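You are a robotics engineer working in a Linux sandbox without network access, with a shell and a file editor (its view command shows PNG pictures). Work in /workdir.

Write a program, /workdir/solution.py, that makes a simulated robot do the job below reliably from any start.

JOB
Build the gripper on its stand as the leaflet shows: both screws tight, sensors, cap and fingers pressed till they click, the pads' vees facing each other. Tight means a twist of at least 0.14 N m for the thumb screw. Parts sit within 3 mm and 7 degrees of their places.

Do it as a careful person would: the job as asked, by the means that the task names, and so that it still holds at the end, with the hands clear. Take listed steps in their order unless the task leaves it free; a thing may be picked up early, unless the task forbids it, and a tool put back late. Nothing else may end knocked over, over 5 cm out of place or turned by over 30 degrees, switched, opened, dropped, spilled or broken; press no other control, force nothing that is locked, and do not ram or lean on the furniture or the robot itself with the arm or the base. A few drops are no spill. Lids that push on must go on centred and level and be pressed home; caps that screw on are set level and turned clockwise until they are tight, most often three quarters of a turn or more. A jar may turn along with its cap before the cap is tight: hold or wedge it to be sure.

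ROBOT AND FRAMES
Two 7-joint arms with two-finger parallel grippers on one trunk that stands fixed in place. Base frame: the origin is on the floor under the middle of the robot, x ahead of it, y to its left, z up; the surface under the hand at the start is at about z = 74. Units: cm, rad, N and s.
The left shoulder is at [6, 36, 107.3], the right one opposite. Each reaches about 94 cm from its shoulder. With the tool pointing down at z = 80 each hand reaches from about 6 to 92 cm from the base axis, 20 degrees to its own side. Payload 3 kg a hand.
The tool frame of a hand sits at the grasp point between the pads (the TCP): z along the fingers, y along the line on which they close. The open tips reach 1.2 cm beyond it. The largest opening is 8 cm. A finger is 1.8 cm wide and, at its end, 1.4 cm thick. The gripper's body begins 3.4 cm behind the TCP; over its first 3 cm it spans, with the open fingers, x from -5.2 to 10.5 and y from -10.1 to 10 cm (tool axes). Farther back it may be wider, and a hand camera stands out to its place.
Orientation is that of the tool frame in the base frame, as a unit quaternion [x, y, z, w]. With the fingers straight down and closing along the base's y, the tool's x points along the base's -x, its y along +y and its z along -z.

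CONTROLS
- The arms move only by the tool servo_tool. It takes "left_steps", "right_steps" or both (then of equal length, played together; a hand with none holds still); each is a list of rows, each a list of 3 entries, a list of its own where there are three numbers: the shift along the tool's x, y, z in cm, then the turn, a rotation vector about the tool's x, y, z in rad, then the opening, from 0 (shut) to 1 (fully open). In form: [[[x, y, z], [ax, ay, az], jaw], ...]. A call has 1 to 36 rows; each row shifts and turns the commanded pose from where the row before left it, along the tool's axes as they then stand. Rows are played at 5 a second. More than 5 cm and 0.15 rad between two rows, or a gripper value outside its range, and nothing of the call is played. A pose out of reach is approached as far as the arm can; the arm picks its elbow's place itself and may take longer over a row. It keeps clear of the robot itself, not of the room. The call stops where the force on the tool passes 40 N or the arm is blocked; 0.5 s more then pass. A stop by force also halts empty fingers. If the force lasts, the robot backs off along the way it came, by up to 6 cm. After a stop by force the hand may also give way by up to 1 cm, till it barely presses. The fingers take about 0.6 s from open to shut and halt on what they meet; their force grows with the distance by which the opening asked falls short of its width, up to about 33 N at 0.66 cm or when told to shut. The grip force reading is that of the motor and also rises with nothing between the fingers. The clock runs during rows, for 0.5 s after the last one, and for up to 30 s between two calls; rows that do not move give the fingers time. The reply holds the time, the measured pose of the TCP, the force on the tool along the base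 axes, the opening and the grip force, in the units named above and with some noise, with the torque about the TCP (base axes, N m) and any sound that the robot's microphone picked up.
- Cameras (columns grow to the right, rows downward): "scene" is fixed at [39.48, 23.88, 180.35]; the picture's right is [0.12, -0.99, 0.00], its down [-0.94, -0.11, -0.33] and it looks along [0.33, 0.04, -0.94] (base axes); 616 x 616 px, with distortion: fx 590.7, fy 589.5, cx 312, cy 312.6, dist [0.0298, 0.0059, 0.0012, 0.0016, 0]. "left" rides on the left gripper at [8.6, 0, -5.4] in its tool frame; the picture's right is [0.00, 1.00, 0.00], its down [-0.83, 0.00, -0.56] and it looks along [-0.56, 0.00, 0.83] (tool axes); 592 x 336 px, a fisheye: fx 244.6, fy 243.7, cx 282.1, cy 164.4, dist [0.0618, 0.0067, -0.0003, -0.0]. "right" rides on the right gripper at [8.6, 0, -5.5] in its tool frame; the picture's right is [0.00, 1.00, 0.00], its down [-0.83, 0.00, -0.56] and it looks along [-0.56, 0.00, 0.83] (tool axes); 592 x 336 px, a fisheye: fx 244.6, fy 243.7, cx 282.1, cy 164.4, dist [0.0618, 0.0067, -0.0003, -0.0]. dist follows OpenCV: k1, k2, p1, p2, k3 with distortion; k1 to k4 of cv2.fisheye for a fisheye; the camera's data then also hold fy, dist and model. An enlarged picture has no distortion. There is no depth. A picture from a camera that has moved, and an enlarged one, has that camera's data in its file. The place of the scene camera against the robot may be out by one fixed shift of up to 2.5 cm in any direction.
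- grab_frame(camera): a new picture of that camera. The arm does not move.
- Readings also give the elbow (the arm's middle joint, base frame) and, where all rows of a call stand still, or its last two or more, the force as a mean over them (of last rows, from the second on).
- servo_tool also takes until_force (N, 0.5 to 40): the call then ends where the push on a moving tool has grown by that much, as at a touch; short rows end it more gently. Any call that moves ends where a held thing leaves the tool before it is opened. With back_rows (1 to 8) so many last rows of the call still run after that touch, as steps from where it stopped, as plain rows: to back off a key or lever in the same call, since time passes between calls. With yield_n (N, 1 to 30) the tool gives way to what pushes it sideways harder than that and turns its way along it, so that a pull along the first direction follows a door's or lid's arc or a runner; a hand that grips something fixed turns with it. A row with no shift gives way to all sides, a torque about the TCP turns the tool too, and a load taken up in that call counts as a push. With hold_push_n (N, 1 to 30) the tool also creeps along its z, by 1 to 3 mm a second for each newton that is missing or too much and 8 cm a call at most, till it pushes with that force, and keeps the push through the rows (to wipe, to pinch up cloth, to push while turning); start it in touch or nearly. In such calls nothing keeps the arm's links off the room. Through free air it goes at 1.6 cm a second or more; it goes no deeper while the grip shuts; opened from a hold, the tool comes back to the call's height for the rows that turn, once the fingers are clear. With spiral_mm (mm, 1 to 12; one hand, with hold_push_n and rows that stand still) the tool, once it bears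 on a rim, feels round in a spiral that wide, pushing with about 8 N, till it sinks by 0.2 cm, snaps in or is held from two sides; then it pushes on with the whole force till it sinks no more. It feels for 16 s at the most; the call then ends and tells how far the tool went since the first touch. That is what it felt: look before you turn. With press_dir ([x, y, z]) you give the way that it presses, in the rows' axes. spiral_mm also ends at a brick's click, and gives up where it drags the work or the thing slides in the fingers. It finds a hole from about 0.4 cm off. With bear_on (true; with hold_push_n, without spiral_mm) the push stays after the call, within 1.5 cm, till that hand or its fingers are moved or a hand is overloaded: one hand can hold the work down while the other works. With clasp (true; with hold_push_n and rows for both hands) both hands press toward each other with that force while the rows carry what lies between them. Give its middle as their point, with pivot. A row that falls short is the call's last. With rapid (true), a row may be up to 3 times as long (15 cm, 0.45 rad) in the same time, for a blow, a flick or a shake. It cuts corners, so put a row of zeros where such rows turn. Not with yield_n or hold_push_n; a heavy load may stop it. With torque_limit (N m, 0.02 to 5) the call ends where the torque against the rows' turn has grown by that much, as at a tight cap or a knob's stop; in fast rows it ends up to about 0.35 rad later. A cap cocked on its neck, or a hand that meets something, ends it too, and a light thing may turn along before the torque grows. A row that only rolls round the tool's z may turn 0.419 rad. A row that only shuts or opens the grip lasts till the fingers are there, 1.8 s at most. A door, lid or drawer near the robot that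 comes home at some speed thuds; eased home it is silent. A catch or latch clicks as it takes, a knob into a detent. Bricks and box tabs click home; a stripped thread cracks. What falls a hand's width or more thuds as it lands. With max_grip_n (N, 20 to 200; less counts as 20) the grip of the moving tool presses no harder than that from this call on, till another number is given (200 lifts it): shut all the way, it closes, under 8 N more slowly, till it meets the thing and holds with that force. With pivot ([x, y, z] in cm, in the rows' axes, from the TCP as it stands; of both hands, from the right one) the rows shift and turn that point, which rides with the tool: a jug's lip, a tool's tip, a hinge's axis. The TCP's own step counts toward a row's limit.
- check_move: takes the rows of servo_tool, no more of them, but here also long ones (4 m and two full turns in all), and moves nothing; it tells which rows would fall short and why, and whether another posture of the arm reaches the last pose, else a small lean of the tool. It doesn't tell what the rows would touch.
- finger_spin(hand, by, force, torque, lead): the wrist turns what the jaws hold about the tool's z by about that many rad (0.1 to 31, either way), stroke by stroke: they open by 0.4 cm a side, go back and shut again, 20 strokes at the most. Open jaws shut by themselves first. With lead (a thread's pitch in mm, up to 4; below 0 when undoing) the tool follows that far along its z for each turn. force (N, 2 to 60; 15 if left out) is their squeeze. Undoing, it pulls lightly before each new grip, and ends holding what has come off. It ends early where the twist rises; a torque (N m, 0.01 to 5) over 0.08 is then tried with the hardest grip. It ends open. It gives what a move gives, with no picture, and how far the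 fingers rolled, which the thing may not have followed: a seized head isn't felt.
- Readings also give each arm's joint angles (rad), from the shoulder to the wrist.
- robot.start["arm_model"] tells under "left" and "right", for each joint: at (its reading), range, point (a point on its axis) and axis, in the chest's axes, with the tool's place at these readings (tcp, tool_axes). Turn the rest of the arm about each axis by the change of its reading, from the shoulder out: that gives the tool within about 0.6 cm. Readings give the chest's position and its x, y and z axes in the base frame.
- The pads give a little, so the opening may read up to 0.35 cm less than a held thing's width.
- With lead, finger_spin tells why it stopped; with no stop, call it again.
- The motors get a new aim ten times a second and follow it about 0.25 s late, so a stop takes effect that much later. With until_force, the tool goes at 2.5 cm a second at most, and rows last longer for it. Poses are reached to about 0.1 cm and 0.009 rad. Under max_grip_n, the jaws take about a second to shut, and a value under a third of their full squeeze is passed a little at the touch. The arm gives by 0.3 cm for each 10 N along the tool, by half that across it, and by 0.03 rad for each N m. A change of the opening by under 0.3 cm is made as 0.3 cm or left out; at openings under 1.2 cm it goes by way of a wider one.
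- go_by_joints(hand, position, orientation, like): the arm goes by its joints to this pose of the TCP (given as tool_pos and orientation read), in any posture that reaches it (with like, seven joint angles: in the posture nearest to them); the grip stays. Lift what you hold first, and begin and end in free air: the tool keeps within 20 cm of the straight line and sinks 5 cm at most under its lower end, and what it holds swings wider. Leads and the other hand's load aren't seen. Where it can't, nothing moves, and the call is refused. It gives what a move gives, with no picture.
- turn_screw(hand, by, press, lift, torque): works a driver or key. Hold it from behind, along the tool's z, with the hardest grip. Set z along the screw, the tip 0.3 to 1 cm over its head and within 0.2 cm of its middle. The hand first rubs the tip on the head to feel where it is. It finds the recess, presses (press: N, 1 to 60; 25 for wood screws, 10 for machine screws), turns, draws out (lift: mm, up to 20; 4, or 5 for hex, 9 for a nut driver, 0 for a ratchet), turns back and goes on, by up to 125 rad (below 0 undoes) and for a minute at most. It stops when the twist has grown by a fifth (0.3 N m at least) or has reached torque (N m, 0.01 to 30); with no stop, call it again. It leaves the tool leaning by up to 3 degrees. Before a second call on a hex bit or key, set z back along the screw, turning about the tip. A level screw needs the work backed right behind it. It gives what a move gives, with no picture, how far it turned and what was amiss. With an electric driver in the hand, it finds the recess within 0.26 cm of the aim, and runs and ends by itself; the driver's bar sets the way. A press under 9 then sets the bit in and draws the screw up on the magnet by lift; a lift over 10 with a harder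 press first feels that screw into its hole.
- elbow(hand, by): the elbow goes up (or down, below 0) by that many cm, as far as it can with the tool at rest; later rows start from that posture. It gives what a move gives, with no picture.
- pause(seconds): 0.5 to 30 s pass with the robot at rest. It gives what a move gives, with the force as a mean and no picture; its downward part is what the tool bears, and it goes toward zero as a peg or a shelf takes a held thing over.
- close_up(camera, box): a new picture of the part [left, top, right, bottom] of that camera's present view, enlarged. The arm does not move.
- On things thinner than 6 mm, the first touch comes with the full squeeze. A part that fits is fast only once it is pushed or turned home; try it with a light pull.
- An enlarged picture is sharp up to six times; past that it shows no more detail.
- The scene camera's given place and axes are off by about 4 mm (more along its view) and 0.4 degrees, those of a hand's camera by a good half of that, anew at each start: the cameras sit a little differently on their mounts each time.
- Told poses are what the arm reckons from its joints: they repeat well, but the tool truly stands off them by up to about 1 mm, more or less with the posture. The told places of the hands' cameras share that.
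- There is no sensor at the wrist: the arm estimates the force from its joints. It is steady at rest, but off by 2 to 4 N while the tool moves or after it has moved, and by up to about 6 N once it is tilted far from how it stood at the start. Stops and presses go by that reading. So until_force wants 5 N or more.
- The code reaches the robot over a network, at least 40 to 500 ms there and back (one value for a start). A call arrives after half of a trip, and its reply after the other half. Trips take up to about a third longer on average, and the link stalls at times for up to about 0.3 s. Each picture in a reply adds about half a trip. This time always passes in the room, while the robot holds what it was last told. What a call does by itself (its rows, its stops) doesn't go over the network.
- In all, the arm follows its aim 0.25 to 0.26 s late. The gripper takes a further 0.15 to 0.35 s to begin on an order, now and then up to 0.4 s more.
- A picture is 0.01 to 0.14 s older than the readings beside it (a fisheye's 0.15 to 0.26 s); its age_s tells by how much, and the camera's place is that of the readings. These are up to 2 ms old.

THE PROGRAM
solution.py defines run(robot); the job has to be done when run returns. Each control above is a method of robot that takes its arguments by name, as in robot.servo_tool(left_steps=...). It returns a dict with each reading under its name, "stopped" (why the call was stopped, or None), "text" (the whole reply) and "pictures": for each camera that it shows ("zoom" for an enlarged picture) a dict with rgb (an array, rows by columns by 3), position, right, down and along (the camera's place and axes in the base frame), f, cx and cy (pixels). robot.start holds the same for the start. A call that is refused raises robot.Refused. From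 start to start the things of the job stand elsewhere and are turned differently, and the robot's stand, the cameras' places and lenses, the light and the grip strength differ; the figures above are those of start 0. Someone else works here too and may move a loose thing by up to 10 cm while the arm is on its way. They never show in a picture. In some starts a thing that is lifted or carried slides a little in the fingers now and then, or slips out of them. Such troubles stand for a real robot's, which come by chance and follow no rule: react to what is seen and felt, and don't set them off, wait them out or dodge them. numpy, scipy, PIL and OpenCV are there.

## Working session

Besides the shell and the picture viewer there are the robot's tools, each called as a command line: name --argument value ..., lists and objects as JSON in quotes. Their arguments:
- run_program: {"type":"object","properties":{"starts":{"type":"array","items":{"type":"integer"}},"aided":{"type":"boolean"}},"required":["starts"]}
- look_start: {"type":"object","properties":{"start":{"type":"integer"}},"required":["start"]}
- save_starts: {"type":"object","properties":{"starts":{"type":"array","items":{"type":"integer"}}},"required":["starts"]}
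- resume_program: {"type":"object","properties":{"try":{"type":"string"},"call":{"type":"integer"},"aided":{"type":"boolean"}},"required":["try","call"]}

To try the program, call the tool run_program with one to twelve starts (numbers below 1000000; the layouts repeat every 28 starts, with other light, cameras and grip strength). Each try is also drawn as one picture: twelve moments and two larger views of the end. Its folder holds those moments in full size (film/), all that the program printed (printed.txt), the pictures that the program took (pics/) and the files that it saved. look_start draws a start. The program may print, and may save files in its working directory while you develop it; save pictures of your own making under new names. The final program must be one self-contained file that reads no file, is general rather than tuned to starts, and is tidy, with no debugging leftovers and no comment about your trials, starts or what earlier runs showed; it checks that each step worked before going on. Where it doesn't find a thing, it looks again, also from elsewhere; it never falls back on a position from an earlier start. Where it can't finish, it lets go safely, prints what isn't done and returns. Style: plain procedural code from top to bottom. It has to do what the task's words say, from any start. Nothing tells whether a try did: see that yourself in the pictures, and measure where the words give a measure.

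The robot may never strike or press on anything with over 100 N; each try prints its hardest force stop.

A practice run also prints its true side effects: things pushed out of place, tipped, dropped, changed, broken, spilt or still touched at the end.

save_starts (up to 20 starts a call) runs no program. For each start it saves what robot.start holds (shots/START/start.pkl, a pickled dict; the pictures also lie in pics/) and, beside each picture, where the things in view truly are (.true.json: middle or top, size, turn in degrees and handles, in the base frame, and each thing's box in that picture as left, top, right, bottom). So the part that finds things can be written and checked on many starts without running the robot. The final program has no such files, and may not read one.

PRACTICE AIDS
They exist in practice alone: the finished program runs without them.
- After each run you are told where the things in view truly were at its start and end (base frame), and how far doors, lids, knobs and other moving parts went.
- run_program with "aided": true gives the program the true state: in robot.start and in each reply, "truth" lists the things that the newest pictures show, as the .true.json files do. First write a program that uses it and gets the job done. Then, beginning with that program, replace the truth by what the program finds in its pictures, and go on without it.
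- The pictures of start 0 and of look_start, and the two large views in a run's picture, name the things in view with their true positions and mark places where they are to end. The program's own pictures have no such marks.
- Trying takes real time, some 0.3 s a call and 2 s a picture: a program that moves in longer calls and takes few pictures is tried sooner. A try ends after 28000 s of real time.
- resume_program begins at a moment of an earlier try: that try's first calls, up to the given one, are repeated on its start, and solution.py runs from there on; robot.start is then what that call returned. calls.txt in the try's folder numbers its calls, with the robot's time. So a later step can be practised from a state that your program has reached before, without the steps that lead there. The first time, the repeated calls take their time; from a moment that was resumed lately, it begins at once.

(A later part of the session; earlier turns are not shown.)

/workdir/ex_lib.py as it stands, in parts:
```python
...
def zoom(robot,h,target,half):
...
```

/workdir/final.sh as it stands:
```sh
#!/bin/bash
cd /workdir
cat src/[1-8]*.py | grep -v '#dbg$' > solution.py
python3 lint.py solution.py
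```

View /workdir/pics/m0.png

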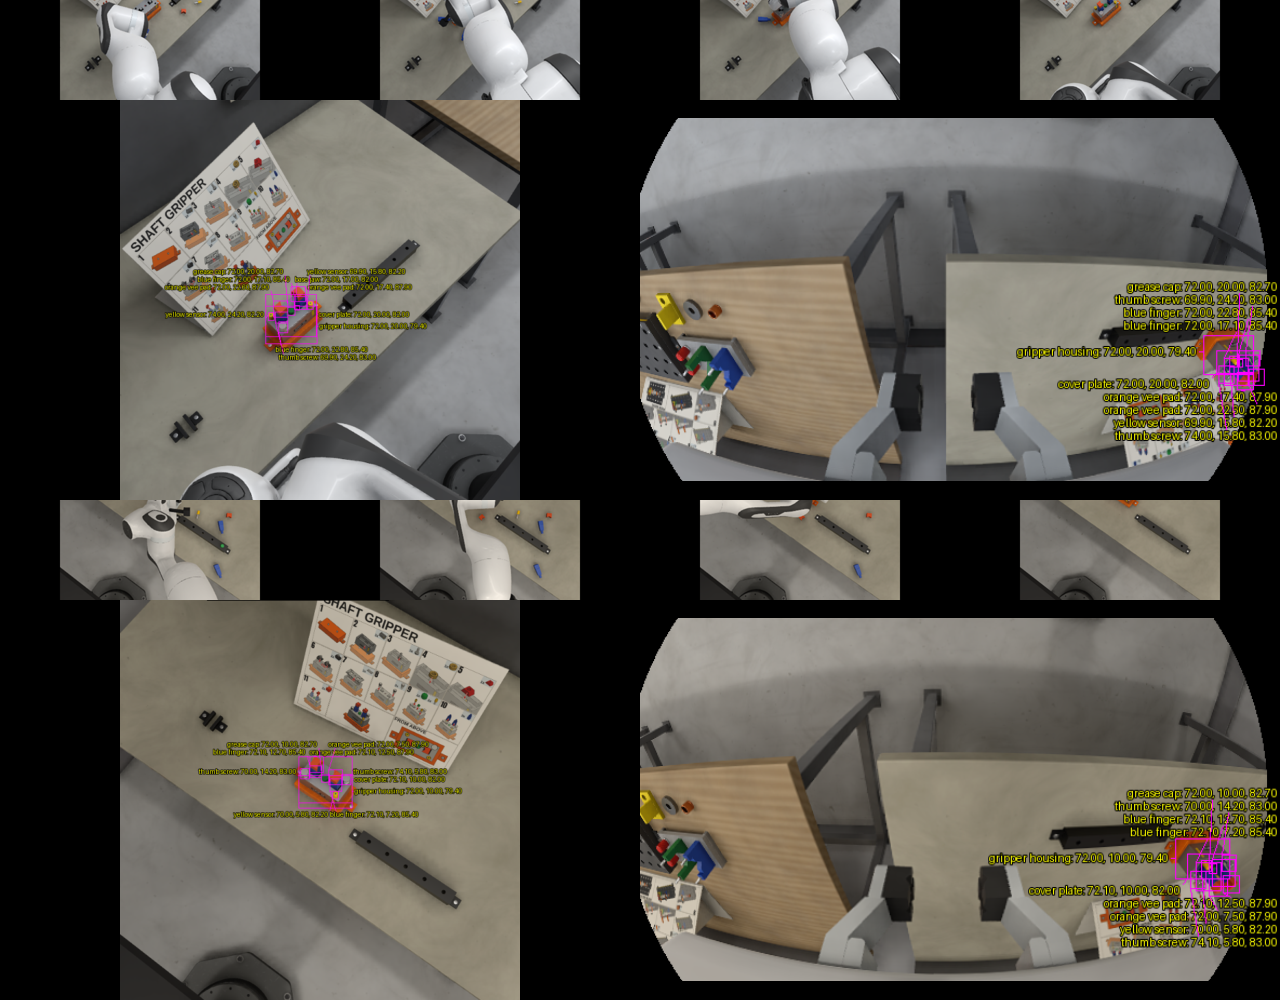

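```bash
cd /workdir && python3 - <<'E'
from PIL import Image
import glob,numpy as np
W=Image.new('RGB',(5*260,2*260))
for i,s in enumerate(range(146,156)):
    f=sorted(glob.glob('runs/037_start%d/film/*.png'%s))[-1]
    im=Image.open(f).convert('RGB'); a=np.asarray(im).astype(float)
    m=(a[...,2]>a[...,0]*1.8+10)&(a[...,2]>a[...,1]*1.5)
    import cv2
    d=cv2.GaussianBlur(m.astype(np.float32),(0,0),6)
    y,x=np.unravel_index(d.argmax(),d.shape)
    W.paste(im.crop((x-55,y-40,x+55,y+70)).resize((260,260),Image.LANCZOS),(260*(i%5),260*(i//5)))
W.save('pics/m0.png')
E
```

```text
(no output)
```

View /workdir/pics/m0.png

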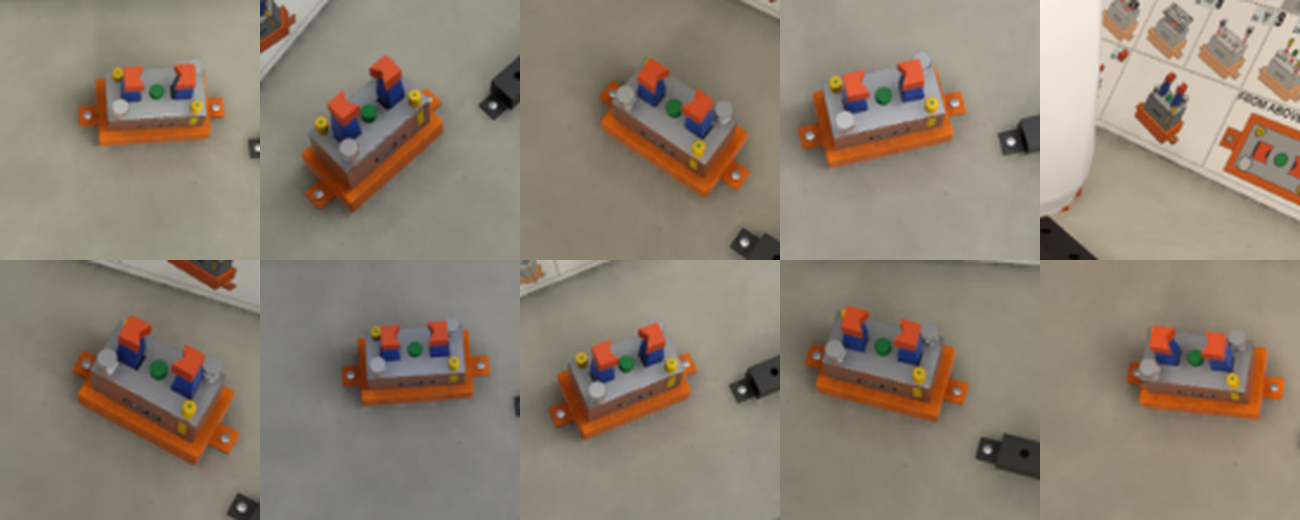

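```bash
cd /workdir && ./final.sh && grep -n -i "dbg\|open(\|pickle\|truth\|import " solution.py; rm -rf src_037; cp -r src src_037; cp solution.py final_039.py
```

```text
unused top-level: ['run']
1977 lines; over 120: []
8:import re
9:from functools import lru_cache
11:import cv2
12:import numpy as np
13:from scipy import ndimage
14:from scipy.spatial import cKDTree
15:from scipy.spatial.transform import Rotation
```

run_program --starts '[156,157,158,159,160,161,162,163,164,165]'

```text
start 156: the program ran to its end; ended at 1098 s after 383 calls; force stops 1, the hardest at 40 N; side effects: none; picture: runs/039_start156/film.png
truly, at the start (base frame, cm): gripper housing middle [74.0, 20.5, 76.4], turned 91.0 degrees; steel piston middle [68.2, 19.1, 75.8], turned -178.0 degrees; brass bush middle [65.9, -2.7, 74.5], turned 40.0 degrees; red wedge middle [58.9, 26.7, 74.6], turned 97.0 degrees; base jaw middle [83.7, 3.4, 75.6], turned 3.0 degrees; orange vee pad middle [64.4, -29.0, 74.9], turned -126.0 degrees; base jaw middle [60.5, -6.1, 75.6], turned 166.0 degrees; orange vee pad middle [80.7, -17.4, 74.9], turned -68.0 degrees; cover plate middle [67.5, 35.0, 74.2], turned -94.0 degrees; blue finger middle [63.4, -19.9, 74.9], turned -82.0 degrees; blue finger middle [82.2, -36.1, 74.9], turned -36.0 degrees; thumb screw middle [60.9, -22.9, 74.7], turned 164.0 degrees; yellow sensor middle [77.7, -9.3, 74.9], turned -26.0 degrees; thumb screw middle [85.0, -14.3, 74.8], turned -92.0 degrees; yellow sensor middle [63.0, -43.0, 74.6], turned -24.0 degrees; grease cap middle [71.7, -36.0, 77.0], turned -90.0 degrees
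truly, at the end (base frame, cm): gripper housing middle [77.0, 0.0, 79.4], turned 89.0 degrees; steel piston middle [77.0, 0.0, 79.8], turned 6.0 degrees; brass bush middle [77.0, 0.0, 79.9], turned -154.0 degrees; red wedge middle [77.0, 0.0, 81.0], turned 89.0 degrees; base jaw middle [77.1, 3.0, 82.0], turned 89.0 degrees; orange vee pad middle [77.0, 2.8, 87.9], turned 87.0 degrees; base jaw middle [77.0, -2.9, 82.0], turned -91.0 degrees; orange vee pad middle [77.1, -2.6, 87.9], turned -91.0 degrees; cover plate middle [77.0, 0.0, 82.0], turned 90.0 degrees; blue finger middle [77.0, -2.8, 85.4], turned -91.0 degrees; blue finger middle [77.1, 3.0, 85.4], turned 178.0 degrees; thumb screw middle [79.0, -4.2, 83.0], turned 64.0 degrees; yellow sensor middle [74.9, -4.2, 82.2], turned -115.0 degrees; thumb screw middle [75.0, 4.2, 83.0], turned 39.0 degrees; yellow sensor middle [79.1, 4.2, 82.2], turned 61.0 degrees; grease cap middle [77.0, 0.0, 82.7], turned 59.0 degrees
Setback: the jaw is not where it was
The gripper is built.

start 157: the program ran to its end; ended at 1410 s after 442 calls; force stops 0; side effects: none; picture: runs/039_start157/film.png
truly, at the start (base frame, cm): gripper housing middle [82.5, 31.1, 76.4], turned -80.0 degrees; steel piston middle [61.3, 18.3, 75.8], turned -2.0 degrees; brass bush middle [70.0, 21.8, 74.5], turned -31.0 degrees; red wedge middle [67.9, 28.1, 74.6], turned -38.0 degrees; base jaw middle [66.2, 6.3, 75.6], turned 136.0 degrees; orange vee pad middle [64.3, 13.7, 74.9], turned -68.0 degrees; base jaw middle [86.1, -22.9, 75.6], turned 11.0 degrees; orange vee pad middle [83.2, 0.9, 74.9], turned -139.0 degrees; cover plate middle [65.3, 44.5, 74.2], turned -78.0 degrees; blue finger middle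 [69.5, 15.0, 74.9], turned 96.0 degrees; blue finger middle [77.5, -14.0, 74.9], turned 81.0 degrees; thumb screw middle [81.6, -11.1, 74.7], turned 157.0 degrees; yellow sensor middle [61.7, -6.6, 74.6], turned -178.0 degrees; thumb screw middle [84.8, 8.2, 74.7], turned 117.0 degrees; yellow sensor middle [61.1, -21.1, 74.6], turned -4.0 degrees; grease cap middle [71.7, -21.0, 77.0], turned -90.0 degrees
truly, at the end (base frame, cm): gripper housing middle [77.0, 15.0, 79.4], turned -90.0 degrees; steel piston middle [77.1, 15.0, 79.8], turned 171.0 degrees; brass bush middle [77.1, 15.0, 79.9], turned -108.0 degrees; red wedge middle [77.1, 15.0, 81.0], turned -91.0 degrees; base jaw middle [77.0, 12.0, 82.0], turned -90.0 degrees; orange vee pad middle [77.0, 12.3, 87.9], turned -90.0 degrees; base jaw middle [77.1, 17.8, 82.0], turned 90.0 degrees; orange vee pad middle [77.1, 17.6, 87.9], turned 90.0 degrees; cover plate middle [77.1, 15.1, 82.0], turned 90.0 degrees; blue finger middle [77.1, 17.8, 85.4], turned 180.0 degrees; blue finger middle [77.0, 12.1, 85.4], turned -180.0 degrees; thumb screw middle [75.0, 19.2, 83.0], turned 104.0 degrees; yellow sensor middle [79.1, 19.2, 82.2], turned -82.0 degrees; thumb screw middle [79.1, 10.8, 83.0], turned 47.0 degrees; yellow sensor middle [75.0, 10.8, 82.2], turned -120.0 degrees; grease cap middle [77.0, 15.0, 82.7], turned -152.0 degrees
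Setback: the bush slipped out of the fingers
Setback: the sensor slipped out of the fingers
The gripper is built.

start 158: the program ran to its end; ended at 1033 s after 358 calls; force stops 0; side effects: none; picture: runs/039_start158/film.png
truly, at the start (base frame, cm): gripper housing middle [76.8, 27.3, 76.4], turned -124.0 degrees; steel piston middle [63.0, 2.8, 75.8], turned 45.0 degrees; brass bush middle [59.1, 15.9, 74.5], turned 37.0 degrees; red wedge middle [77.8, 38.2, 74.6], turned -119.0 degrees; base jaw middle [59.9, 23.5, 75.6], turned -36.0 degrees; orange vee pad middle [76.1, -19.2, 74.9], turned -46.0 degrees; base jaw middle [55.9, -8.5, 75.6], turned -46.0 degrees; orange vee pad middle [72.8, -12.6, 74.9], turned 34.0 degrees; cover plate middle [70.5, 43.5, 75.4], turned -90.0 degrees; blue finger middle [66.1, 14.4, 74.9], turned -66.0 degrees; blue finger middle [75.5, -28.9, 74.9], turned 100.0 degrees; thumb screw middle [82.7, -10.3, 74.8], turned -12.0 degrees; yellow sensor middle [73.6, -6.2, 74.6], turned -133.0 degrees; thumb screw middle [57.1, -16.3, 74.8], turned -98.0 degrees; yellow sensor middle [59.7, -22.6, 74.6], turned 42.0 degrees; grease cap middle [66.7, -26.0, 77.0], turned -90.0 degrees
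truly, at the end (base frame, cm): gripper housing middle [72.0, 10.0, 79.4], turned 89.0 degrees; steel piston middle [72.0, 10.0, 79.8], turned -152.0 degrees; brass bush middle [72.0, 10.0, 79.9], turned -145.0 degrees; red wedge middle [72.0, 10.0, 81.0], turned 90.0 degrees; base jaw middle [72.0, 13.0, 82.0], turned 89.0 degrees; orange vee pad middle [72.1, 12.7, 87.9], turned 89.0 degrees; base jaw middle [72.0, 7.2, 82.0], turned -90.0 degrees; orange vee pad middle [72.0, 7.5, 87.9], turned -90.0 degrees; cover plate middle [72.0, 10.1, 82.0], turned 89.0 degrees; blue finger middle [72.0, 12.9, 85.4], turned 89.0 degrees; blue finger middle [72.0, 7.2, 85.4], turned -90.0 degrees; thumb screw middle [74.0, 5.8, 83.0], turned 46.0 degrees; yellow sensor middle [69.9, 5.8, 82.2], turned 129.0 degrees; thumb screw middle [70.0, 14.2, 83.0], turned -13.0 degrees; yellow sensor middle [74.1, 14.2, 82.2], turned 19.0 degrees; grease cap middle [72.0, 10.0, 82.7], turned -87.0 degrees
Setback: the pad slipped out of the fingers
The gripper is built.

start 159: the program ran to its end; ended at 1075 s after 346 calls; force stops 0; side effects: none; picture: runs/039_start159/film.png
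truly, at the start (base frame, cm): gripper housing middle [73.4, 35.7, 76.4], turned -95.0 degrees; steel piston middle [81.2, 46.3, 75.8], turned -128.0 degrees; brass bush middle [66.1, 44.2, 74.5], turned 92.0 degrees; red wedge middle [73.0, 45.7, 74.6], turned 180.0 degrees; base jaw middle [56.2, -15.4, 75.6], turned 14.0 degrees; orange vee pad middle [83.5, 6.1, 74.9], turned -71.0 degrees; base jaw middle [80.9, 21.8, 75.6], turned -92.0 degrees; orange vee pad middle [77.2, -2.8, 74.9], turned -7.0 degrees; cover plate middle [80.5, 57.1, 74.2], turned -88.0 degrees; blue finger middle [74.3, -16.5, 74.9], turned -168.0 degrees; blue finger middle [80.8, 14.9, 74.9], turned -166.0 degrees; thumb screw middle [56.4, 7.5, 74.8], turned -69.0 degrees; yellow sensor middle [74.0, 6.9, 74.6], turned -21.0 degrees; thumb screw middle [54.4, -2.6, 74.7], turned 150.0 degrees; yellow sensor middle [60.7, -0.8, 74.6], turned -38.0 degrees; grease cap middle [66.7, -16.0, 77.0], turned -90.0 degrees
truly, at the end (base frame, cm): gripper housing middle [72.0, 20.0, 79.4], turned 90.0 degrees; steel piston middle [72.0, 19.9, 79.8], turned 56.0 degrees; brass bush middle [72.0, 19.9, 79.9], turned -86.0 degrees; red wedge middle [72.0, 19.8, 81.0], turned 90.0 degrees; base jaw middle [72.1, 22.8, 82.0], turned 90.0 degrees; orange vee pad middle [72.1, 22.5, 87.9], turned 90.0 degrees; base jaw middle [72.1, 16.9, 82.0], turned -90.0 degrees; orange vee pad middle [72.1, 17.1, 87.9], turned -90.0 degrees; cover plate middle [72.1, 20.0, 82.0], turned 90.0 degrees; blue finger middle [72.1, 16.9, 85.4], turned -180.0 degrees; blue finger middle [72.1, 22.8, 85.4], turned 90.0 degrees; thumb screw middle [70.0, 24.2, 83.0], turned 59.0 degrees; yellow sensor middle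 [74.1, 24.2, 82.2], turned 52.0 degrees; thumb screw middle [74.1, 15.8, 83.0], turned 85.0 degrees; yellow sensor middle [70.0, 15.8, 82.2], turned 179.0 degrees; grease cap middle [72.0, 20.0, 82.7], turned 25.0 degrees
The gripper is built.

start 160: the program ran to its end; ended at 1114 s after 385 calls; force stops 0; side effects: none; picture: runs/039_start160/film.png
truly, at the start (base frame, cm): gripper housing middle [69.4, 32.1, 76.4], turned -91.0 degrees; steel piston middle [62.4, 34.6, 75.8], turned 16.0 degrees; brass bush middle [73.1, 3.4, 74.5], turned 95.0 degrees; red wedge middle [75.8, 44.8, 74.6], turned 57.0 degrees; base jaw middle [62.7, 18.3, 75.6], turned 71.0 degrees; orange vee pad middle [56.2, 11.1, 74.9], turned -140.0 degrees; base jaw middle [54.6, 19.3, 75.6], turned 138.0 degrees; orange vee pad middle [82.0, 10.8, 74.9], turned -114.0 degrees; cover plate middle [79.8, 34.9, 74.2], turned -71.0 degrees; blue finger middle [62.2, 23.2, 74.9], turned -6.0 degrees; blue finger middle [79.7, 18.3, 74.9], turned -137.0 degrees; thumb screw middle [72.1, -9.7, 74.7], turned 149.0 degrees; yellow sensor middle [73.2, -4.3, 74.6], turned -124.0 degrees; thumb screw middle [70.7, -22.8, 74.7], turned 121.0 degrees; yellow sensor middle [82.0, -8.8, 74.6], turned -158.0 degrees; grease cap middle [66.7, -21.0, 77.0], turned -90.0 degrees
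truly, at the end (base frame, cm): gripper housing middle [72.0, 15.0, 79.4], turned 90.0 degrees; steel piston middle [72.0, 15.0, 79.8], turned -168.0 degrees; brass bush middle [72.0, 15.0, 79.9], turned -144.0 degrees; red wedge middle [72.0, 15.0, 81.0], turned -89.0 degrees; base jaw middle [72.1, 12.1, 82.0], turned -90.0 degrees; orange vee pad middle [72.1, 12.4, 87.9], turned -89.0 degrees; base jaw middle [72.0, 18.0, 82.0], turned 90.0 degrees; orange vee pad middle [72.0, 17.7, 87.9], turned 90.0 degrees; cover plate middle [72.0, 15.0, 82.0], turned -90.0 degrees; blue finger middle [72.1, 12.2, 85.4], turned -179.0 degrees; blue finger middle [72.0, 17.9, 85.4], turned 90.0 degrees; thumb screw middle [74.1, 10.8, 83.0], turned 82.0 degrees; yellow sensor middle [70.0, 10.8, 82.2], turned -106.0 degrees; thumb screw middle [69.9, 19.2, 83.0], turned 4.0 degrees; yellow sensor middle [74.0, 19.2, 82.2], turned 123.0 degrees; grease cap middle [72.0, 15.0, 82.7], turned 64.0 degrees
Setback: the screw slipped out of the fingers
Setback: the finger is not where it was
The gripper is built.

start 161: the program ran to its end; ended at 1121 s after 387 calls; force stops 1, the hardest at 40 N; side effects: none; picture: runs/039_start161/film.png
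truly, at the start (base frame, cm): gripper housing middle [73.3, 24.5, 76.4], turned 83.0 degrees; steel piston middle [56.8, 23.9, 75.8], turned -62.0 degrees; brass bush middle [57.9, 37.2, 74.5], turned -52.0 degrees; red wedge middle [61.6, 28.4, 74.6], turned 86.0 degrees; base jaw middle [61.0, 17.1, 75.6], turned 172.0 degrees; orange vee pad middle [63.2, -3.4, 74.9], turned -156.0 degrees; base jaw middle [74.4, -30.6, 75.6], turned 10.0 degrees; orange vee pad middle [73.6, -20.3, 74.9], turned 120.0 degrees; cover plate middle [83.6, 39.8, 74.2], turned -60.0 degrees; blue finger middle [73.9, 14.7, 74.9], turned -76.0 degrees; blue finger middle [64.3, 10.6, 74.9], turned 72.0 degrees; thumb screw middle [78.8, -25.8, 74.7], turned -19.0 degrees; yellow sensor middle [81.4, -4.5, 74.6], turned -37.0 degrees; thumb screw middle [68.5, -37.3, 74.7], turned -128.0 degrees; yellow sensor middle [87.8, -21.2, 74.6], turned -75.0 degrees; grease cap middle [66.7, -31.0, 77.0], turned -90.0 degrees
truly, at the end (base frame, cm): gripper housing middle [72.0, 5.0, 79.4], turned -90.0 degrees; steel piston middle [72.1, 5.0, 79.8], turned 120.0 degrees; brass bush middle [72.0, 5.0, 79.9], turned 131.0 degrees; red wedge middle [72.0, 4.9, 81.0], turned -90.0 degrees; base jaw middle [72.0, 2.1, 82.0], turned -90.0 degrees; orange vee pad middle [72.1, 7.5, 87.9], turned 89.0 degrees; base jaw middle [72.1, 7.9, 82.0], turned 90.0 degrees; orange vee pad middle [71.9, 2.3, 87.9], turned -91.0 degrees; cover plate middle [72.0, 5.0, 82.0], turned -90.0 degrees; blue finger middle [72.0, 2.1, 85.4], turned -91.0 degrees; blue finger middle [72.1, 7.8, 85.4], turned 90.0 degrees; thumb screw middle [70.0, 9.2, 83.0], turned 68.0 degrees; yellow sensor middle [69.9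, 0.8, 82.2], turned -101.0 degrees; thumb screw middle [74.0, 0.8, 83.0], turned 64.0 degrees; yellow sensor middle [74.1, 9.2, 82.2], turned 102.0 degrees; grease cap middle [72.0, 5.0, 82.7], turned -91.0 degrees
The gripper is built.

start 162: the program ran to its end; ended at 985 s after 362 calls; force stops 0; side effects: none; picture: runs/039_start162/film.png
truly, at the start (base frame, cm): gripper housing middle [75.0, 10.5, 76.4], turned 102.0 degrees; steel piston middle [60.8, 13.8, 75.8], turned 19.0 degrees; brass bush middle [58.1, -16.2, 74.5], turned -149.0 degrees; red wedge middle [64.7, 20.8, 74.6], turned 149.0 degrees; base jaw middle [81.5, -30.5, 75.6], turned 6.0 degrees; orange vee pad middle [74.5, -28.1, 74.9], turned -103.0 degrees; base jaw middle [57.8, -0.4, 75.6], turned -23.0 degrees; orange vee pad middle [59.4, -36.3, 74.9], turned -165.0 degrees; cover plate middle [60.1, 31.4, 74.2], turned -62.0 degrees; blue finger middle [80.0, -10.2, 74.9], turned -113.0 degrees; blue finger middle [81.1, -20.8, 74.9], turned 124.0 degrees; thumb screw middle [73.0, -42.8, 74.8], turned -56.0 degrees; yellow sensor middle [63.5, -0.5, 74.6], turned -139.0 degrees; thumb screw middle [53.0, 1.4, 74.8], turned -141.0 degrees; yellow sensor middle [70.9, -36.1, 74.6], turned 40.0 degrees; grease cap middle [66.7, -41.0, 77.0], turned -90.0 degrees
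truly, at the end (base frame, cm): gripper housing middle [72.0, -5.0, 79.4], turned 89.0 degrees; steel piston middle [72.0, -5.0, 79.8], turned -174.0 degrees; brass bush middle [72.1, -5.0, 79.9], turned 31.0 degrees; red wedge middle [72.0, -5.1, 81.0], turned 89.0 degrees; base jaw middle [72.0, -8.0, 82.0], turned -91.0 degrees; orange vee pad middle [72.0, -7.6, 87.9], turned -90.0 degrees; base jaw middle [72.1, -2.1, 82.0], turned 89.0 degrees; orange vee pad middle [72.1, -2.4, 87.9], turned 89.0 degrees; cover plate middle [72.1, -5.1, 82.0], turned -91.0 degrees; blue finger middle [72.0, -7.9, 85.4], turned -91.0 degrees; blue finger middle [72.1, -2.2, 85.4], turned 89.0 degrees; thumb screw middle [70.0, -0.8, 83.0], turned 22.0 degrees; yellow sensor middle [74.1, -0.9, 82.2], turned 57.0 degrees; thumb screw middle [74.0, -9.3, 83.0], turned 78.0 degrees; yellow sensor middle [69.9, -9.2, 82.2], turned -113.0 degrees; grease cap middle [72.0, -5.0, 82.7], turned -27.0 degrees
Setback: the finger is not where it was
The gripper is built.

start 163: the program ran to its end; ended at 1022 s after 338 calls; force stops 1, the hardest at 40 N; side effects: none; picture: runs/039_start163/film.png
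truly, at the start (base frame, cm): gripper housing middle [59.9, 44.3, 76.4], turned -32.0 degrees; steel piston middle [64.7, 20.5, 75.8], turned -26.0 degrees; brass bush middle [75.7, 39.6, 74.5], turned -156.0 degrees; red wedge middle [67.5, 30.6, 74.6], turned 161.0 degrees; base jaw middle [57.9, -0.4, 75.6], turned -9.0 degrees; orange vee pad middle [60.3, 17.6, 74.9], turned 119.0 degrees; base jaw middle [59.5, 23.6, 75.6], turned 99.0 degrees; orange vee pad middle [56.1, -21.5, 74.9], turned 163.0 degrees; cover plate middle [76.0, 52.7, 74.2], turned -80.0 degrees; blue finger middle [79.0, 13.8, 74.9], turned -125.0 degrees; blue finger middle [59.6, -8.9, 74.9], turned -28.0 degrees; thumb screw middle [78.0, -10.0, 74.7], turned -141.0 degrees; yellow sensor middle [86.7, -9.7, 74.6], turned 127.0 degrees; thumb screw middle [81.5, 3.6, 74.7], turned 167.0 degrees; yellow sensor middle [73.5, -0.7, 74.6], turned 25.0 degrees; grease cap middle [66.7, -21.0, 77.0], turned -90.0 degrees
truly, at the end (base frame, cm): gripper housing middle [72.0, 15.0, 79.4], turned -91.0 degrees; steel piston middle [72.0, 15.0, 79.8], turned -175.0 degrees; brass bush middle [72.0, 15.0, 79.9], turned 25.0 degrees; red wedge middle [72.0, 15.0, 81.0], turned 89.0 degrees; base jaw middle [72.0, 12.1, 82.0], turned -91.0 degrees; orange vee pad middle [72.1, 17.6, 87.9], turned 89.0 degrees; base jaw middle [72.1, 17.9, 82.0], turned 89.0 degrees; orange vee pad middle [72.0, 12.4, 87.9], turned -91.0 degrees; cover plate middle [72.0, 15.0, 82.0], turned -91.0 degrees; blue finger middle [72.1, 17.8, 85.4], turned 89.0 degrees; blue finger middle [72.0, 12.2, 85.4], turned 179.0 degrees; thumb screw middle [74.0, 10.8, 83.0], turned 98.0 degrees; yellow sensor middle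 [74.1, 19.2, 82.2], turned 84.0 degrees; thumb screw middle [70.0, 19.2, 83.0], turned 102.0 degrees; yellow sensor middle [69.9, 10.8, 82.2], turned -91.0 degrees; grease cap middle [72.0, 15.0, 82.7], turned 57.0 degrees
The gripper is built.

start 164: the program ran to its end; ended at 1172 s after 377 calls; force stops 0; side effects: none; picture: runs/039_start164/film.png
truly, at the start (base frame, cm): gripper housing middle [66.6, 45.7, 76.4], turned -170.0 degrees; steel piston middle [62.2, 53.5, 75.8], turned -57.0 degrees; brass bush middle [62.4, 34.7, 74.5], turned 115.0 degrees; red wedge middle [82.2, 27.1, 74.6], turned 85.0 degrees; base jaw middle [75.0, -11.0, 75.6], turned 91.0 degrees; orange vee pad middle [60.7, 2.3, 74.9], turned 61.0 degrees; base jaw middle [68.6, -21.9, 75.6], turned 20.0 degrees; orange vee pad middle [63.4, 22.3, 74.9], turned 76.0 degrees; cover plate middle [69.6, 56.6, 75.4], turned -85.0 degrees; blue finger middle [57.8, 16.5, 74.9], turned -5.0 degrees; blue finger middle [80.1, 34.9, 74.9], turned -176.0 degrees; thumb screw middle [61.8, 29.2, 74.7], turned -141.0 degrees; yellow sensor middle [56.1, 24.5, 74.6], turned 69.0 degrees; thumb screw middle [82.9, 30.4, 74.8], turned 83.0 degrees; yellow sensor middle [56.9, -6.9, 74.6], turned -50.0 degrees; grease cap middle [66.7, -11.0, 77.0], turned -90.0 degrees
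truly, at the end (base frame, cm): gripper housing middle [72.0, 25.0, 79.4], turned 90.0 degrees; steel piston middle [72.0, 25.0, 79.8], turned 121.0 degrees; brass bush middle [72.0, 25.0, 79.9], turned -65.0 degrees; red wedge middle [72.0, 25.1, 81.0], turned -91.0 degrees; base jaw middle [72.0, 22.2, 82.0], turned -90.0 degrees; orange vee pad middle [72.0, 22.5, 87.9], turned -90.0 degrees; base jaw middle [72.0, 28.0, 82.0], turned 90.0 degrees; orange vee pad middle [72.0, 27.8, 87.9], turned 90.0 degrees; cover plate middle [72.0, 25.0, 82.0], turned 89.0 degrees; blue finger middle [72.0, 22.3, 85.4], turned -90.0 degrees; blue finger middle [72.0, 27.9, 85.4], turned 89.0 degrees; thumb screw middle [69.9, 29.2, 83.0], turned 16.0 degrees; yellow sensor middle [69.9, 20.8, 82.2], turned 179.0 degrees; thumb screw middle [74.0, 20.8, 83.0], turned 128.0 degrees; yellow sensor middle [74.0, 29.2, 82.2], turned 90.0 degrees; grease cap middle [72.0, 25.0, 82.7], turned 14.0 degrees
The gripper is built.

start 165: the program ran to its end; ended at 1085 s after 398 calls; force stops 2, the hardest at 40 N; side effects: none; picture: runs/039_start165/film.png
truly, at the start (base frame, cm): gripper housing middle [59.8, 5.7, 76.4], turned -96.0 degrees; steel piston middle [67.7, 27.1, 75.8], turned -99.0 degrees; brass bush middle [87.0, 24.0, 74.5], turned -140.0 degrees; red wedge middle [63.3, 38.3, 74.6], turned -121.0 degrees; base jaw middle [80.5, 9.2, 75.6], turned 19.0 degrees; orange vee pad middle [60.6, -10.6, 74.9], turned -1.0 degrees; base jaw middle [81.4, -9.3, 75.6], turned -81.0 degrees; orange vee pad middle [57.4, -31.0, 74.9], turned 117.0 degrees; cover plate middle [76.5, 41.0, 74.2], turned -82.0 degrees; blue finger middle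 [67.0, 16.8, 74.9], turned 64.0 degrees; blue finger middle [56.6, -15.0, 74.9], turned 12.0 degrees; thumb screw middle [62.6, -23.8, 74.8], turned -4.0 degrees; yellow sensor middle [57.5, -3.6, 74.6], turned -31.0 degrees; thumb screw middle [53.7, -19.3, 74.7], turned 134.0 degrees; yellow sensor middle [75.1, -6.0, 74.6], turned 68.0 degrees; grease cap middle [66.7, -31.0, 77.0], turned -90.0 degrees
truly, at the end (base frame, cm): gripper housing middle [72.0, 5.0, 79.4], turned -90.0 degrees; steel piston middle [71.9, 5.0, 79.8], turned 83.0 degrees; brass bush middle [71.9, 5.0, 79.9], turned 163.0 degrees; red wedge middle [72.0, 5.0, 81.0], turned 91.0 degrees; base jaw middle [72.0, 2.2, 82.0], turned -89.0 degrees; orange vee pad middle [72.0, 2.4, 87.9], turned -90.0 degrees; base jaw middle [72.0, 8.0, 82.0], turned 90.0 degrees; orange vee pad middle [72.0, 7.7, 87.9], turned 90.0 degrees; cover plate middle [72.0, 5.1, 82.0], turned -90.0 degrees; blue finger middle [72.0, 2.2, 85.4], turned -90.0 degrees; blue finger middle [72.0, 7.9, 85.4], turned -180.0 degrees; thumb screw middle [69.9, 9.2, 83.0], turned 8.0 degrees; yellow sensor middle [74.0, 9.2, 82.2], turned 74.0 degrees; thumb screw middle [74.0, 0.8, 83.0], turned 69.0 degrees; yellow sensor middle [69.9, 0.8, 82.2], turned -105.0 degrees; grease cap middle [72.0, 5.0, 82.7], turned -90.0 degrees
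Setback: the bush does not go in
Setback: the bush is not where it was
The gripper is built.
```

```bash
cd /workdir; for s in 151 146 150; do echo == $s; awk '/>> finger/,0' runs/037_start$s/log.txt | grep -v "refit\|look\|at part\|width\|in hand" | cut -c1-150; done; cat runs/039_start159/printed.txt; tail -62 runs/039_start159/calls.txt | awk '{printf "%s %s %s | ", $1,$2,$4}'
```

```text
== 151
261:45 >> finger right (finger 0 3.80 y 0 79)
268:46 sighting .11 [ .42 -0. 2.16]
273:47 entry [ .06 -0. 1.64]
274:47 down [.05 .02 .16] [-3.4 .2 .3] []
279:47 confirm finger .84 .10 [ .04 -.01 -0. ] TRUE None
279:48 centre [-0. -.12 0. ] TRUE None None
282:48 centred [.1 0. 1.4] 1.66
286:48 confirm finger .84 .10 [-.04 -.12 0. ] TRUE None
286:49 centre [-0. -.12 0. ] TRUE None None
289:49 centred [ .2 -.4 -.4] 1.66
293:49 confirm finger .79 .10 [-.06 -.14 -0. ] TRUE None
295:50 ** servo_tool ['heard: snap'] 
295:50 press [ .18 -.02 .08] [-1.7 1. 19.2] ['heard: snap']
296:50 >> moving the finger right (finger 0 2.95 z 180 90) [75.53 -9.95]
307:51 >> finger right (finger 0 3.80 y 0 73)
313:52 sighting .11 [.65 0. 2.1 ]
314:52 ** servo_tool ['heard: thud'] row 11 (right hand): the held thing left the tool; the commanded pose is now the measured one
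314:52 !! SETBACK the finger slipped out of the fingers [ 76.24 -13.7 93.97]
320:54 missing []
320:54 >> moving the finger right (finger 20 -1.00 1) [75.53 -9.95]
326:55 ** servo_tool [] row 2 (right hand): the held thing left the tool; the commanded pose is now the measured one
326:55 !! SETBACK the finger slipped out of the fingers [65.38 -1.98 77.61]
332:57 missing []
332:57 >> moving the finger right (finger 20 1.00 1) [ 79.5 -29.55]
343:58 >> finger right (finger 0 3.80 y 0 73)
345:59 >> finger right (finger 0 3.80 y 0 73)
351:60 sighting .11 [.64 0. 2.1 ]
356:61 entry [.06 .04 1.66]
357:61 down [.05 .05 1.18] [ 0. -1.4 1.9] ['row 4 (right hand): FORCE']
358:61 pushing [.05 .05 .16] [-.4 -1.9 2.7]
364:61 confirm finger .87 .10 [-0. .04 0. ] TRUE None
364:62 centre [ 0. .23 -0. ] TRUE None None
367:62 centred [-.7 -.5 .7] 1.67
371:62 confirm finger .84 .10 [-.02 .06 0. ] TRUE None
371:63 centre [ 0. .06 -0. ] TRUE None None
373:63 confirm finger .80 .10 [-.03 0. 0. ] TRUE None
375:64 ** servo_tool ['heard: snap'] 
375:64 press [ .11 -.13 .09] [-2.6 1.5 18.4] ['heard: snap']
376:64 >> pad right (pad .22 1.00 x 0 0)
387:66 entry [ .02 -.03 1.65]
388:66 down [.11 .03 .1 ] [-1. -1.8 6.4] []
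391:66 confirm pad .83 0 [-.03 .03 -0. ] TRUE None
391:67 >> pad right (pad .22 1.00 x 0 0)
401:69 entry [.04 .1 1.68]
402:69 down [ .02 -.03 .04] [-.8 -.6 7.3] []
405:69 confirm pad .79 0 [ .04 -.05 -0. ] TRUE None
== 146
293:45 >> finger right (finger 0 3.80 y 0 73)
299:46 sighting .11 [.64 0. 2.1 ]
304:47 entry [-.04 -.08 1.68]
305:47 down [ .04 -.01 .18] [ 1.6 -2.5 -3.9] []
310:47 confirm finger .88 .10 [.02 .01 0. ] TRUE None
310:48 centre [ 0. .13 -0. ] TRUE None None
313:48 centred [.6 .5 .8] 1.67
317:48 confirm finger .89 .10 [-.02 .02 0. ] TRUE None
317:49 centre [ 0. .02 -0. ] TRUE None None
319:49 confirm finger .82 .10 [-.02 -.08 0. ] TRUE None
321:50 ** servo_tool ['heard: snap'] 
321:50 press [ .08 -.08 .1 ] [-3.1 4. 22.9] ['heard: snap']
322:50 >> moving the finger left (finger 0 .90 y 0 120) [68.23 22.45]
333:51 >> finger left (finger 0 3.80 y 0 73)
339:52 sighting .11 [ .64 -0. 2.1 ]
344:53 entry [-.02 .02 1.68]
345:53 down [ .02 -.04 .18] [.1 1.5 4. ] []
349:53 confirm finger .86 .10 [ .02 -.09 0. ] TRUE None
349:54 centre [ 0. .15 -0. ] TRUE None None
352:54 centred [2. .5 0. ] 1.67
356:54 confirm finger .87 .10 [-0. .14 0. ] TRUE None
356:55 centre [ 0. .14 -0. ] TRUE None None
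359:55 centred [1.1 .8 .3] 1.67
363:55 confirm finger .81 .10 [.02 .05 0. ] TRUE None
365:56 ** servo_tool ['heard: snap'] 
365:56 press [ .12 -.07 .15] [-4.2 3.5 22.8] ['heard: snap']
366:56 >> pad left (pad .20 1.00 y 180 0)
368:57 !! SETBACK the pad is not where it was [79.76 19.89 79.96]
374:59 missing []
374:59 >> pad right (pad .22 1.00 x 180 0)
384:61 entry [.02 .05 1.65]
385:61 down [-.04 .01 .05] [ 2. -.7 4.6] []
388:61 confirm pad .84 0 [-.05 -.03 -0. ] TRUE None
388:62 >> moving the pad left (pad 20 1.00 1) [76.98 25. ]
399:63 >> pad left (pad .20 1.00 y 0 0)
401:64 >> pad left (pad .20 1.00 y 0 0)
410:66 entry [-.02 -.03 1.74]
411:66 down [.02 .03 .11] [ 1.8 -.3 1. ] ['row 6 (left hand): FORCE']
414:66 confirm pad .92 0 [.03 .08 0. ] TRUE None
== 150
343:57 >> finger right (finger 0 3.80 y 0 73)
349:58 sighting .11 [.63 0. 2.11]
354:59 entry [-.05 .06 1.64]
355:59 down [ .01 -.04 .17] [-3.3 .2 .4] []
360:59 confirm finger .85 .10 [-.03 -.04 0. ] TRUE None
360:60 centre [-0. .06 0. ] TRUE None None
362:60 confirm finger .80 .10 [-.02 -.03 0. ] TRUE None
364:61 ** servo_tool ['heard: snap'] 
364:61 press [.21 .01 .13] [-3.7 2.1 18. ] ['heard: snap']
365:61 >> finger left (finger 0 3.80 y 0 73)
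371:62 sighting .11 [ .63 -0. 2.11]
375:63 entry [ .04 -.05 1.72]
376:63 down [-.06 .01 1.38] [-1.3 1.3 1.3] ['row 3 (left hand): FORCE']
377:63 pushing [-.04 -.02 .39] [-.8 1.8 1.1]
381:63 confirm finger .86 .10 [-.04 -.02 0. ] TRUE None
381:64 centre [-0. .04 0. ] TRUE None None
383:64 confirm finger .81 .10 [ .02 0. -0. ] TRUE None
385:65 ** servo_tool ['heard: snap'] 
385:65 press [ .12 -.08 .11] [-2.9 2.5 21.6] ['heard: snap']
386:65 >> pad left (pad .20 1.00 y 180 0)
395:67 entry [.03 .04 1.73]
396:67 down [-0. -.01 .05] [-.5 .7 1.6] ['row 6 (left hand): FORCE']
399:67 confirm pad .93 0 [ .01 -.04 0. ] TRUE None
399:68 >> pad left (pad .20 1.00 y 0 0)
409:70 entry [-.02 -.07 1.69]
410:70 down [-.01 .01 .07] [ 2.1 -.3 -.2] ['row 6 (left hand): FORCE']
413:70 confirm pad .88 0 [-.01 -.04 -0. ] TRUE None
The gripper is built.
285 942.4 close_up | 286 947.4 servo_tool | 287 947.7 close_up | 288 949.5 servo_tool | 289 952.8 servo_tool | 290 954.0 servo_tool | 291 957.1 servo_tool | 292 957.4 close_up | 293 958.9 servo_tool | 294 960.8 servo_tool | 295 962.4 servo_tool | 296 963.6 servo_tool | 297 971.8 servo_tool | 298 975.3 servo_tool | 299 975.6 close_up | 300 977.3 servo_tool | 301 978.6 servo_tool | 302 980.4 servo_tool | 303 982.1 servo_tool | 304 983.5 servo_tool | 305 991.0 servo_tool | 306 991.3 close_up | 307 993.1 servo_tool | 308 995.6 servo_tool | 309 997.4 servo_tool | 310 999.2 servo_tool | 311 1000.6 servo_tool | 312 1001.9 servo_tool | 313 1002.2 close_up | 314 1005.6 servo_tool | 315 1005.8 close_up | 316 1007.6 servo_tool | 317 1011.0 servo_tool | 318 1012.2 servo_tool | 319 1016.7 servo_tool | 320 1017.0 close_up | 321 1018.6 servo_tool | 322 1020.6 servo_tool | 323 1022.0 servo_tool | 324 1023.2 servo_tool | 325 1028.7 servo_tool | 326 1029.0 close_up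 | 327 1030.5 servo_tool | 328 1032.5 servo_tool | 329 1034.3 servo_tool | 330 1035.7 servo_tool | 331 1036.0 close_up | 332 1041.5 servo_tool | 333 1041.8 close_up | 334 1043.2 servo_tool | 335 1045.2 servo_tool | 336 1046.7 servo_tool | 337 1047.8 servo_tool | 338 1056.0 servo_tool | 339 1059.8 servo_tool | 340 1060.1 close_up | 341 1061.7 servo_tool | 342 1063.6 servo_tool | 343 1065.8 servo_tool | 344 1067.2 servo_tool | 345 1067.5 close_up | 346 1074.4 servo_tool | 
```

```bash
cd /workdir && ls runs/039_start159/pics/*zoom.png | tail -22 | tr '\n' ' '; python3 - <<'E'
from PIL import Image,ImageDraw
import glob
fs=sorted(glob.glob('runs/039_start159/pics/*zoom.png'))[-20:]
W=Image.new('RGB',(5*296,4*296))
for i,f in enumerate(fs):
    im=Image.open(f).convert('RGB').resize((296,296),Image.LANCZOS); ImageDraw.Draw(im).text((3,3),f[-12:-9],fill=(255,255,0)); W.paste(im,(296*(i%5),296*(i//5)))
W.save('pics/m0.png')
E
```

```text
runs/039_start159/pics/256_zoom.png runs/039_start159/pics/266_zoom.png runs/039_start159/pics/271_zoom.png runs/039_start159/pics/284_zoom.png runs/039_start159/pics/290_zoom.png runs/039_start159/pics/297_zoom.png runs/039_start159/pics/304_zoom.png runs/039_start159/pics/311_zoom.png runs/039_start159/pics/321_zoom.png runs/039_start159/pics/328_zoom.png runs/039_start159/pics/330_zoom.png runs/039_start159/pics/335_zoom.png runs/039_start159/pics/343_zoom.png runs/039_start159/pics/350_zoom.png runs/039_start159/pics/357_zoom.png runs/039_start159/pics/359_zoom.png runs/039_start159/pics/364_zoom.png runs/039_start159/pics/371_zoom.png runs/039_start159/pics/376_zoom.png runs/039_start159/pics/378_zoom.png runs/039_start159/pics/385_zoom.png runs/039_start159/pics/390_zoom.png 
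```

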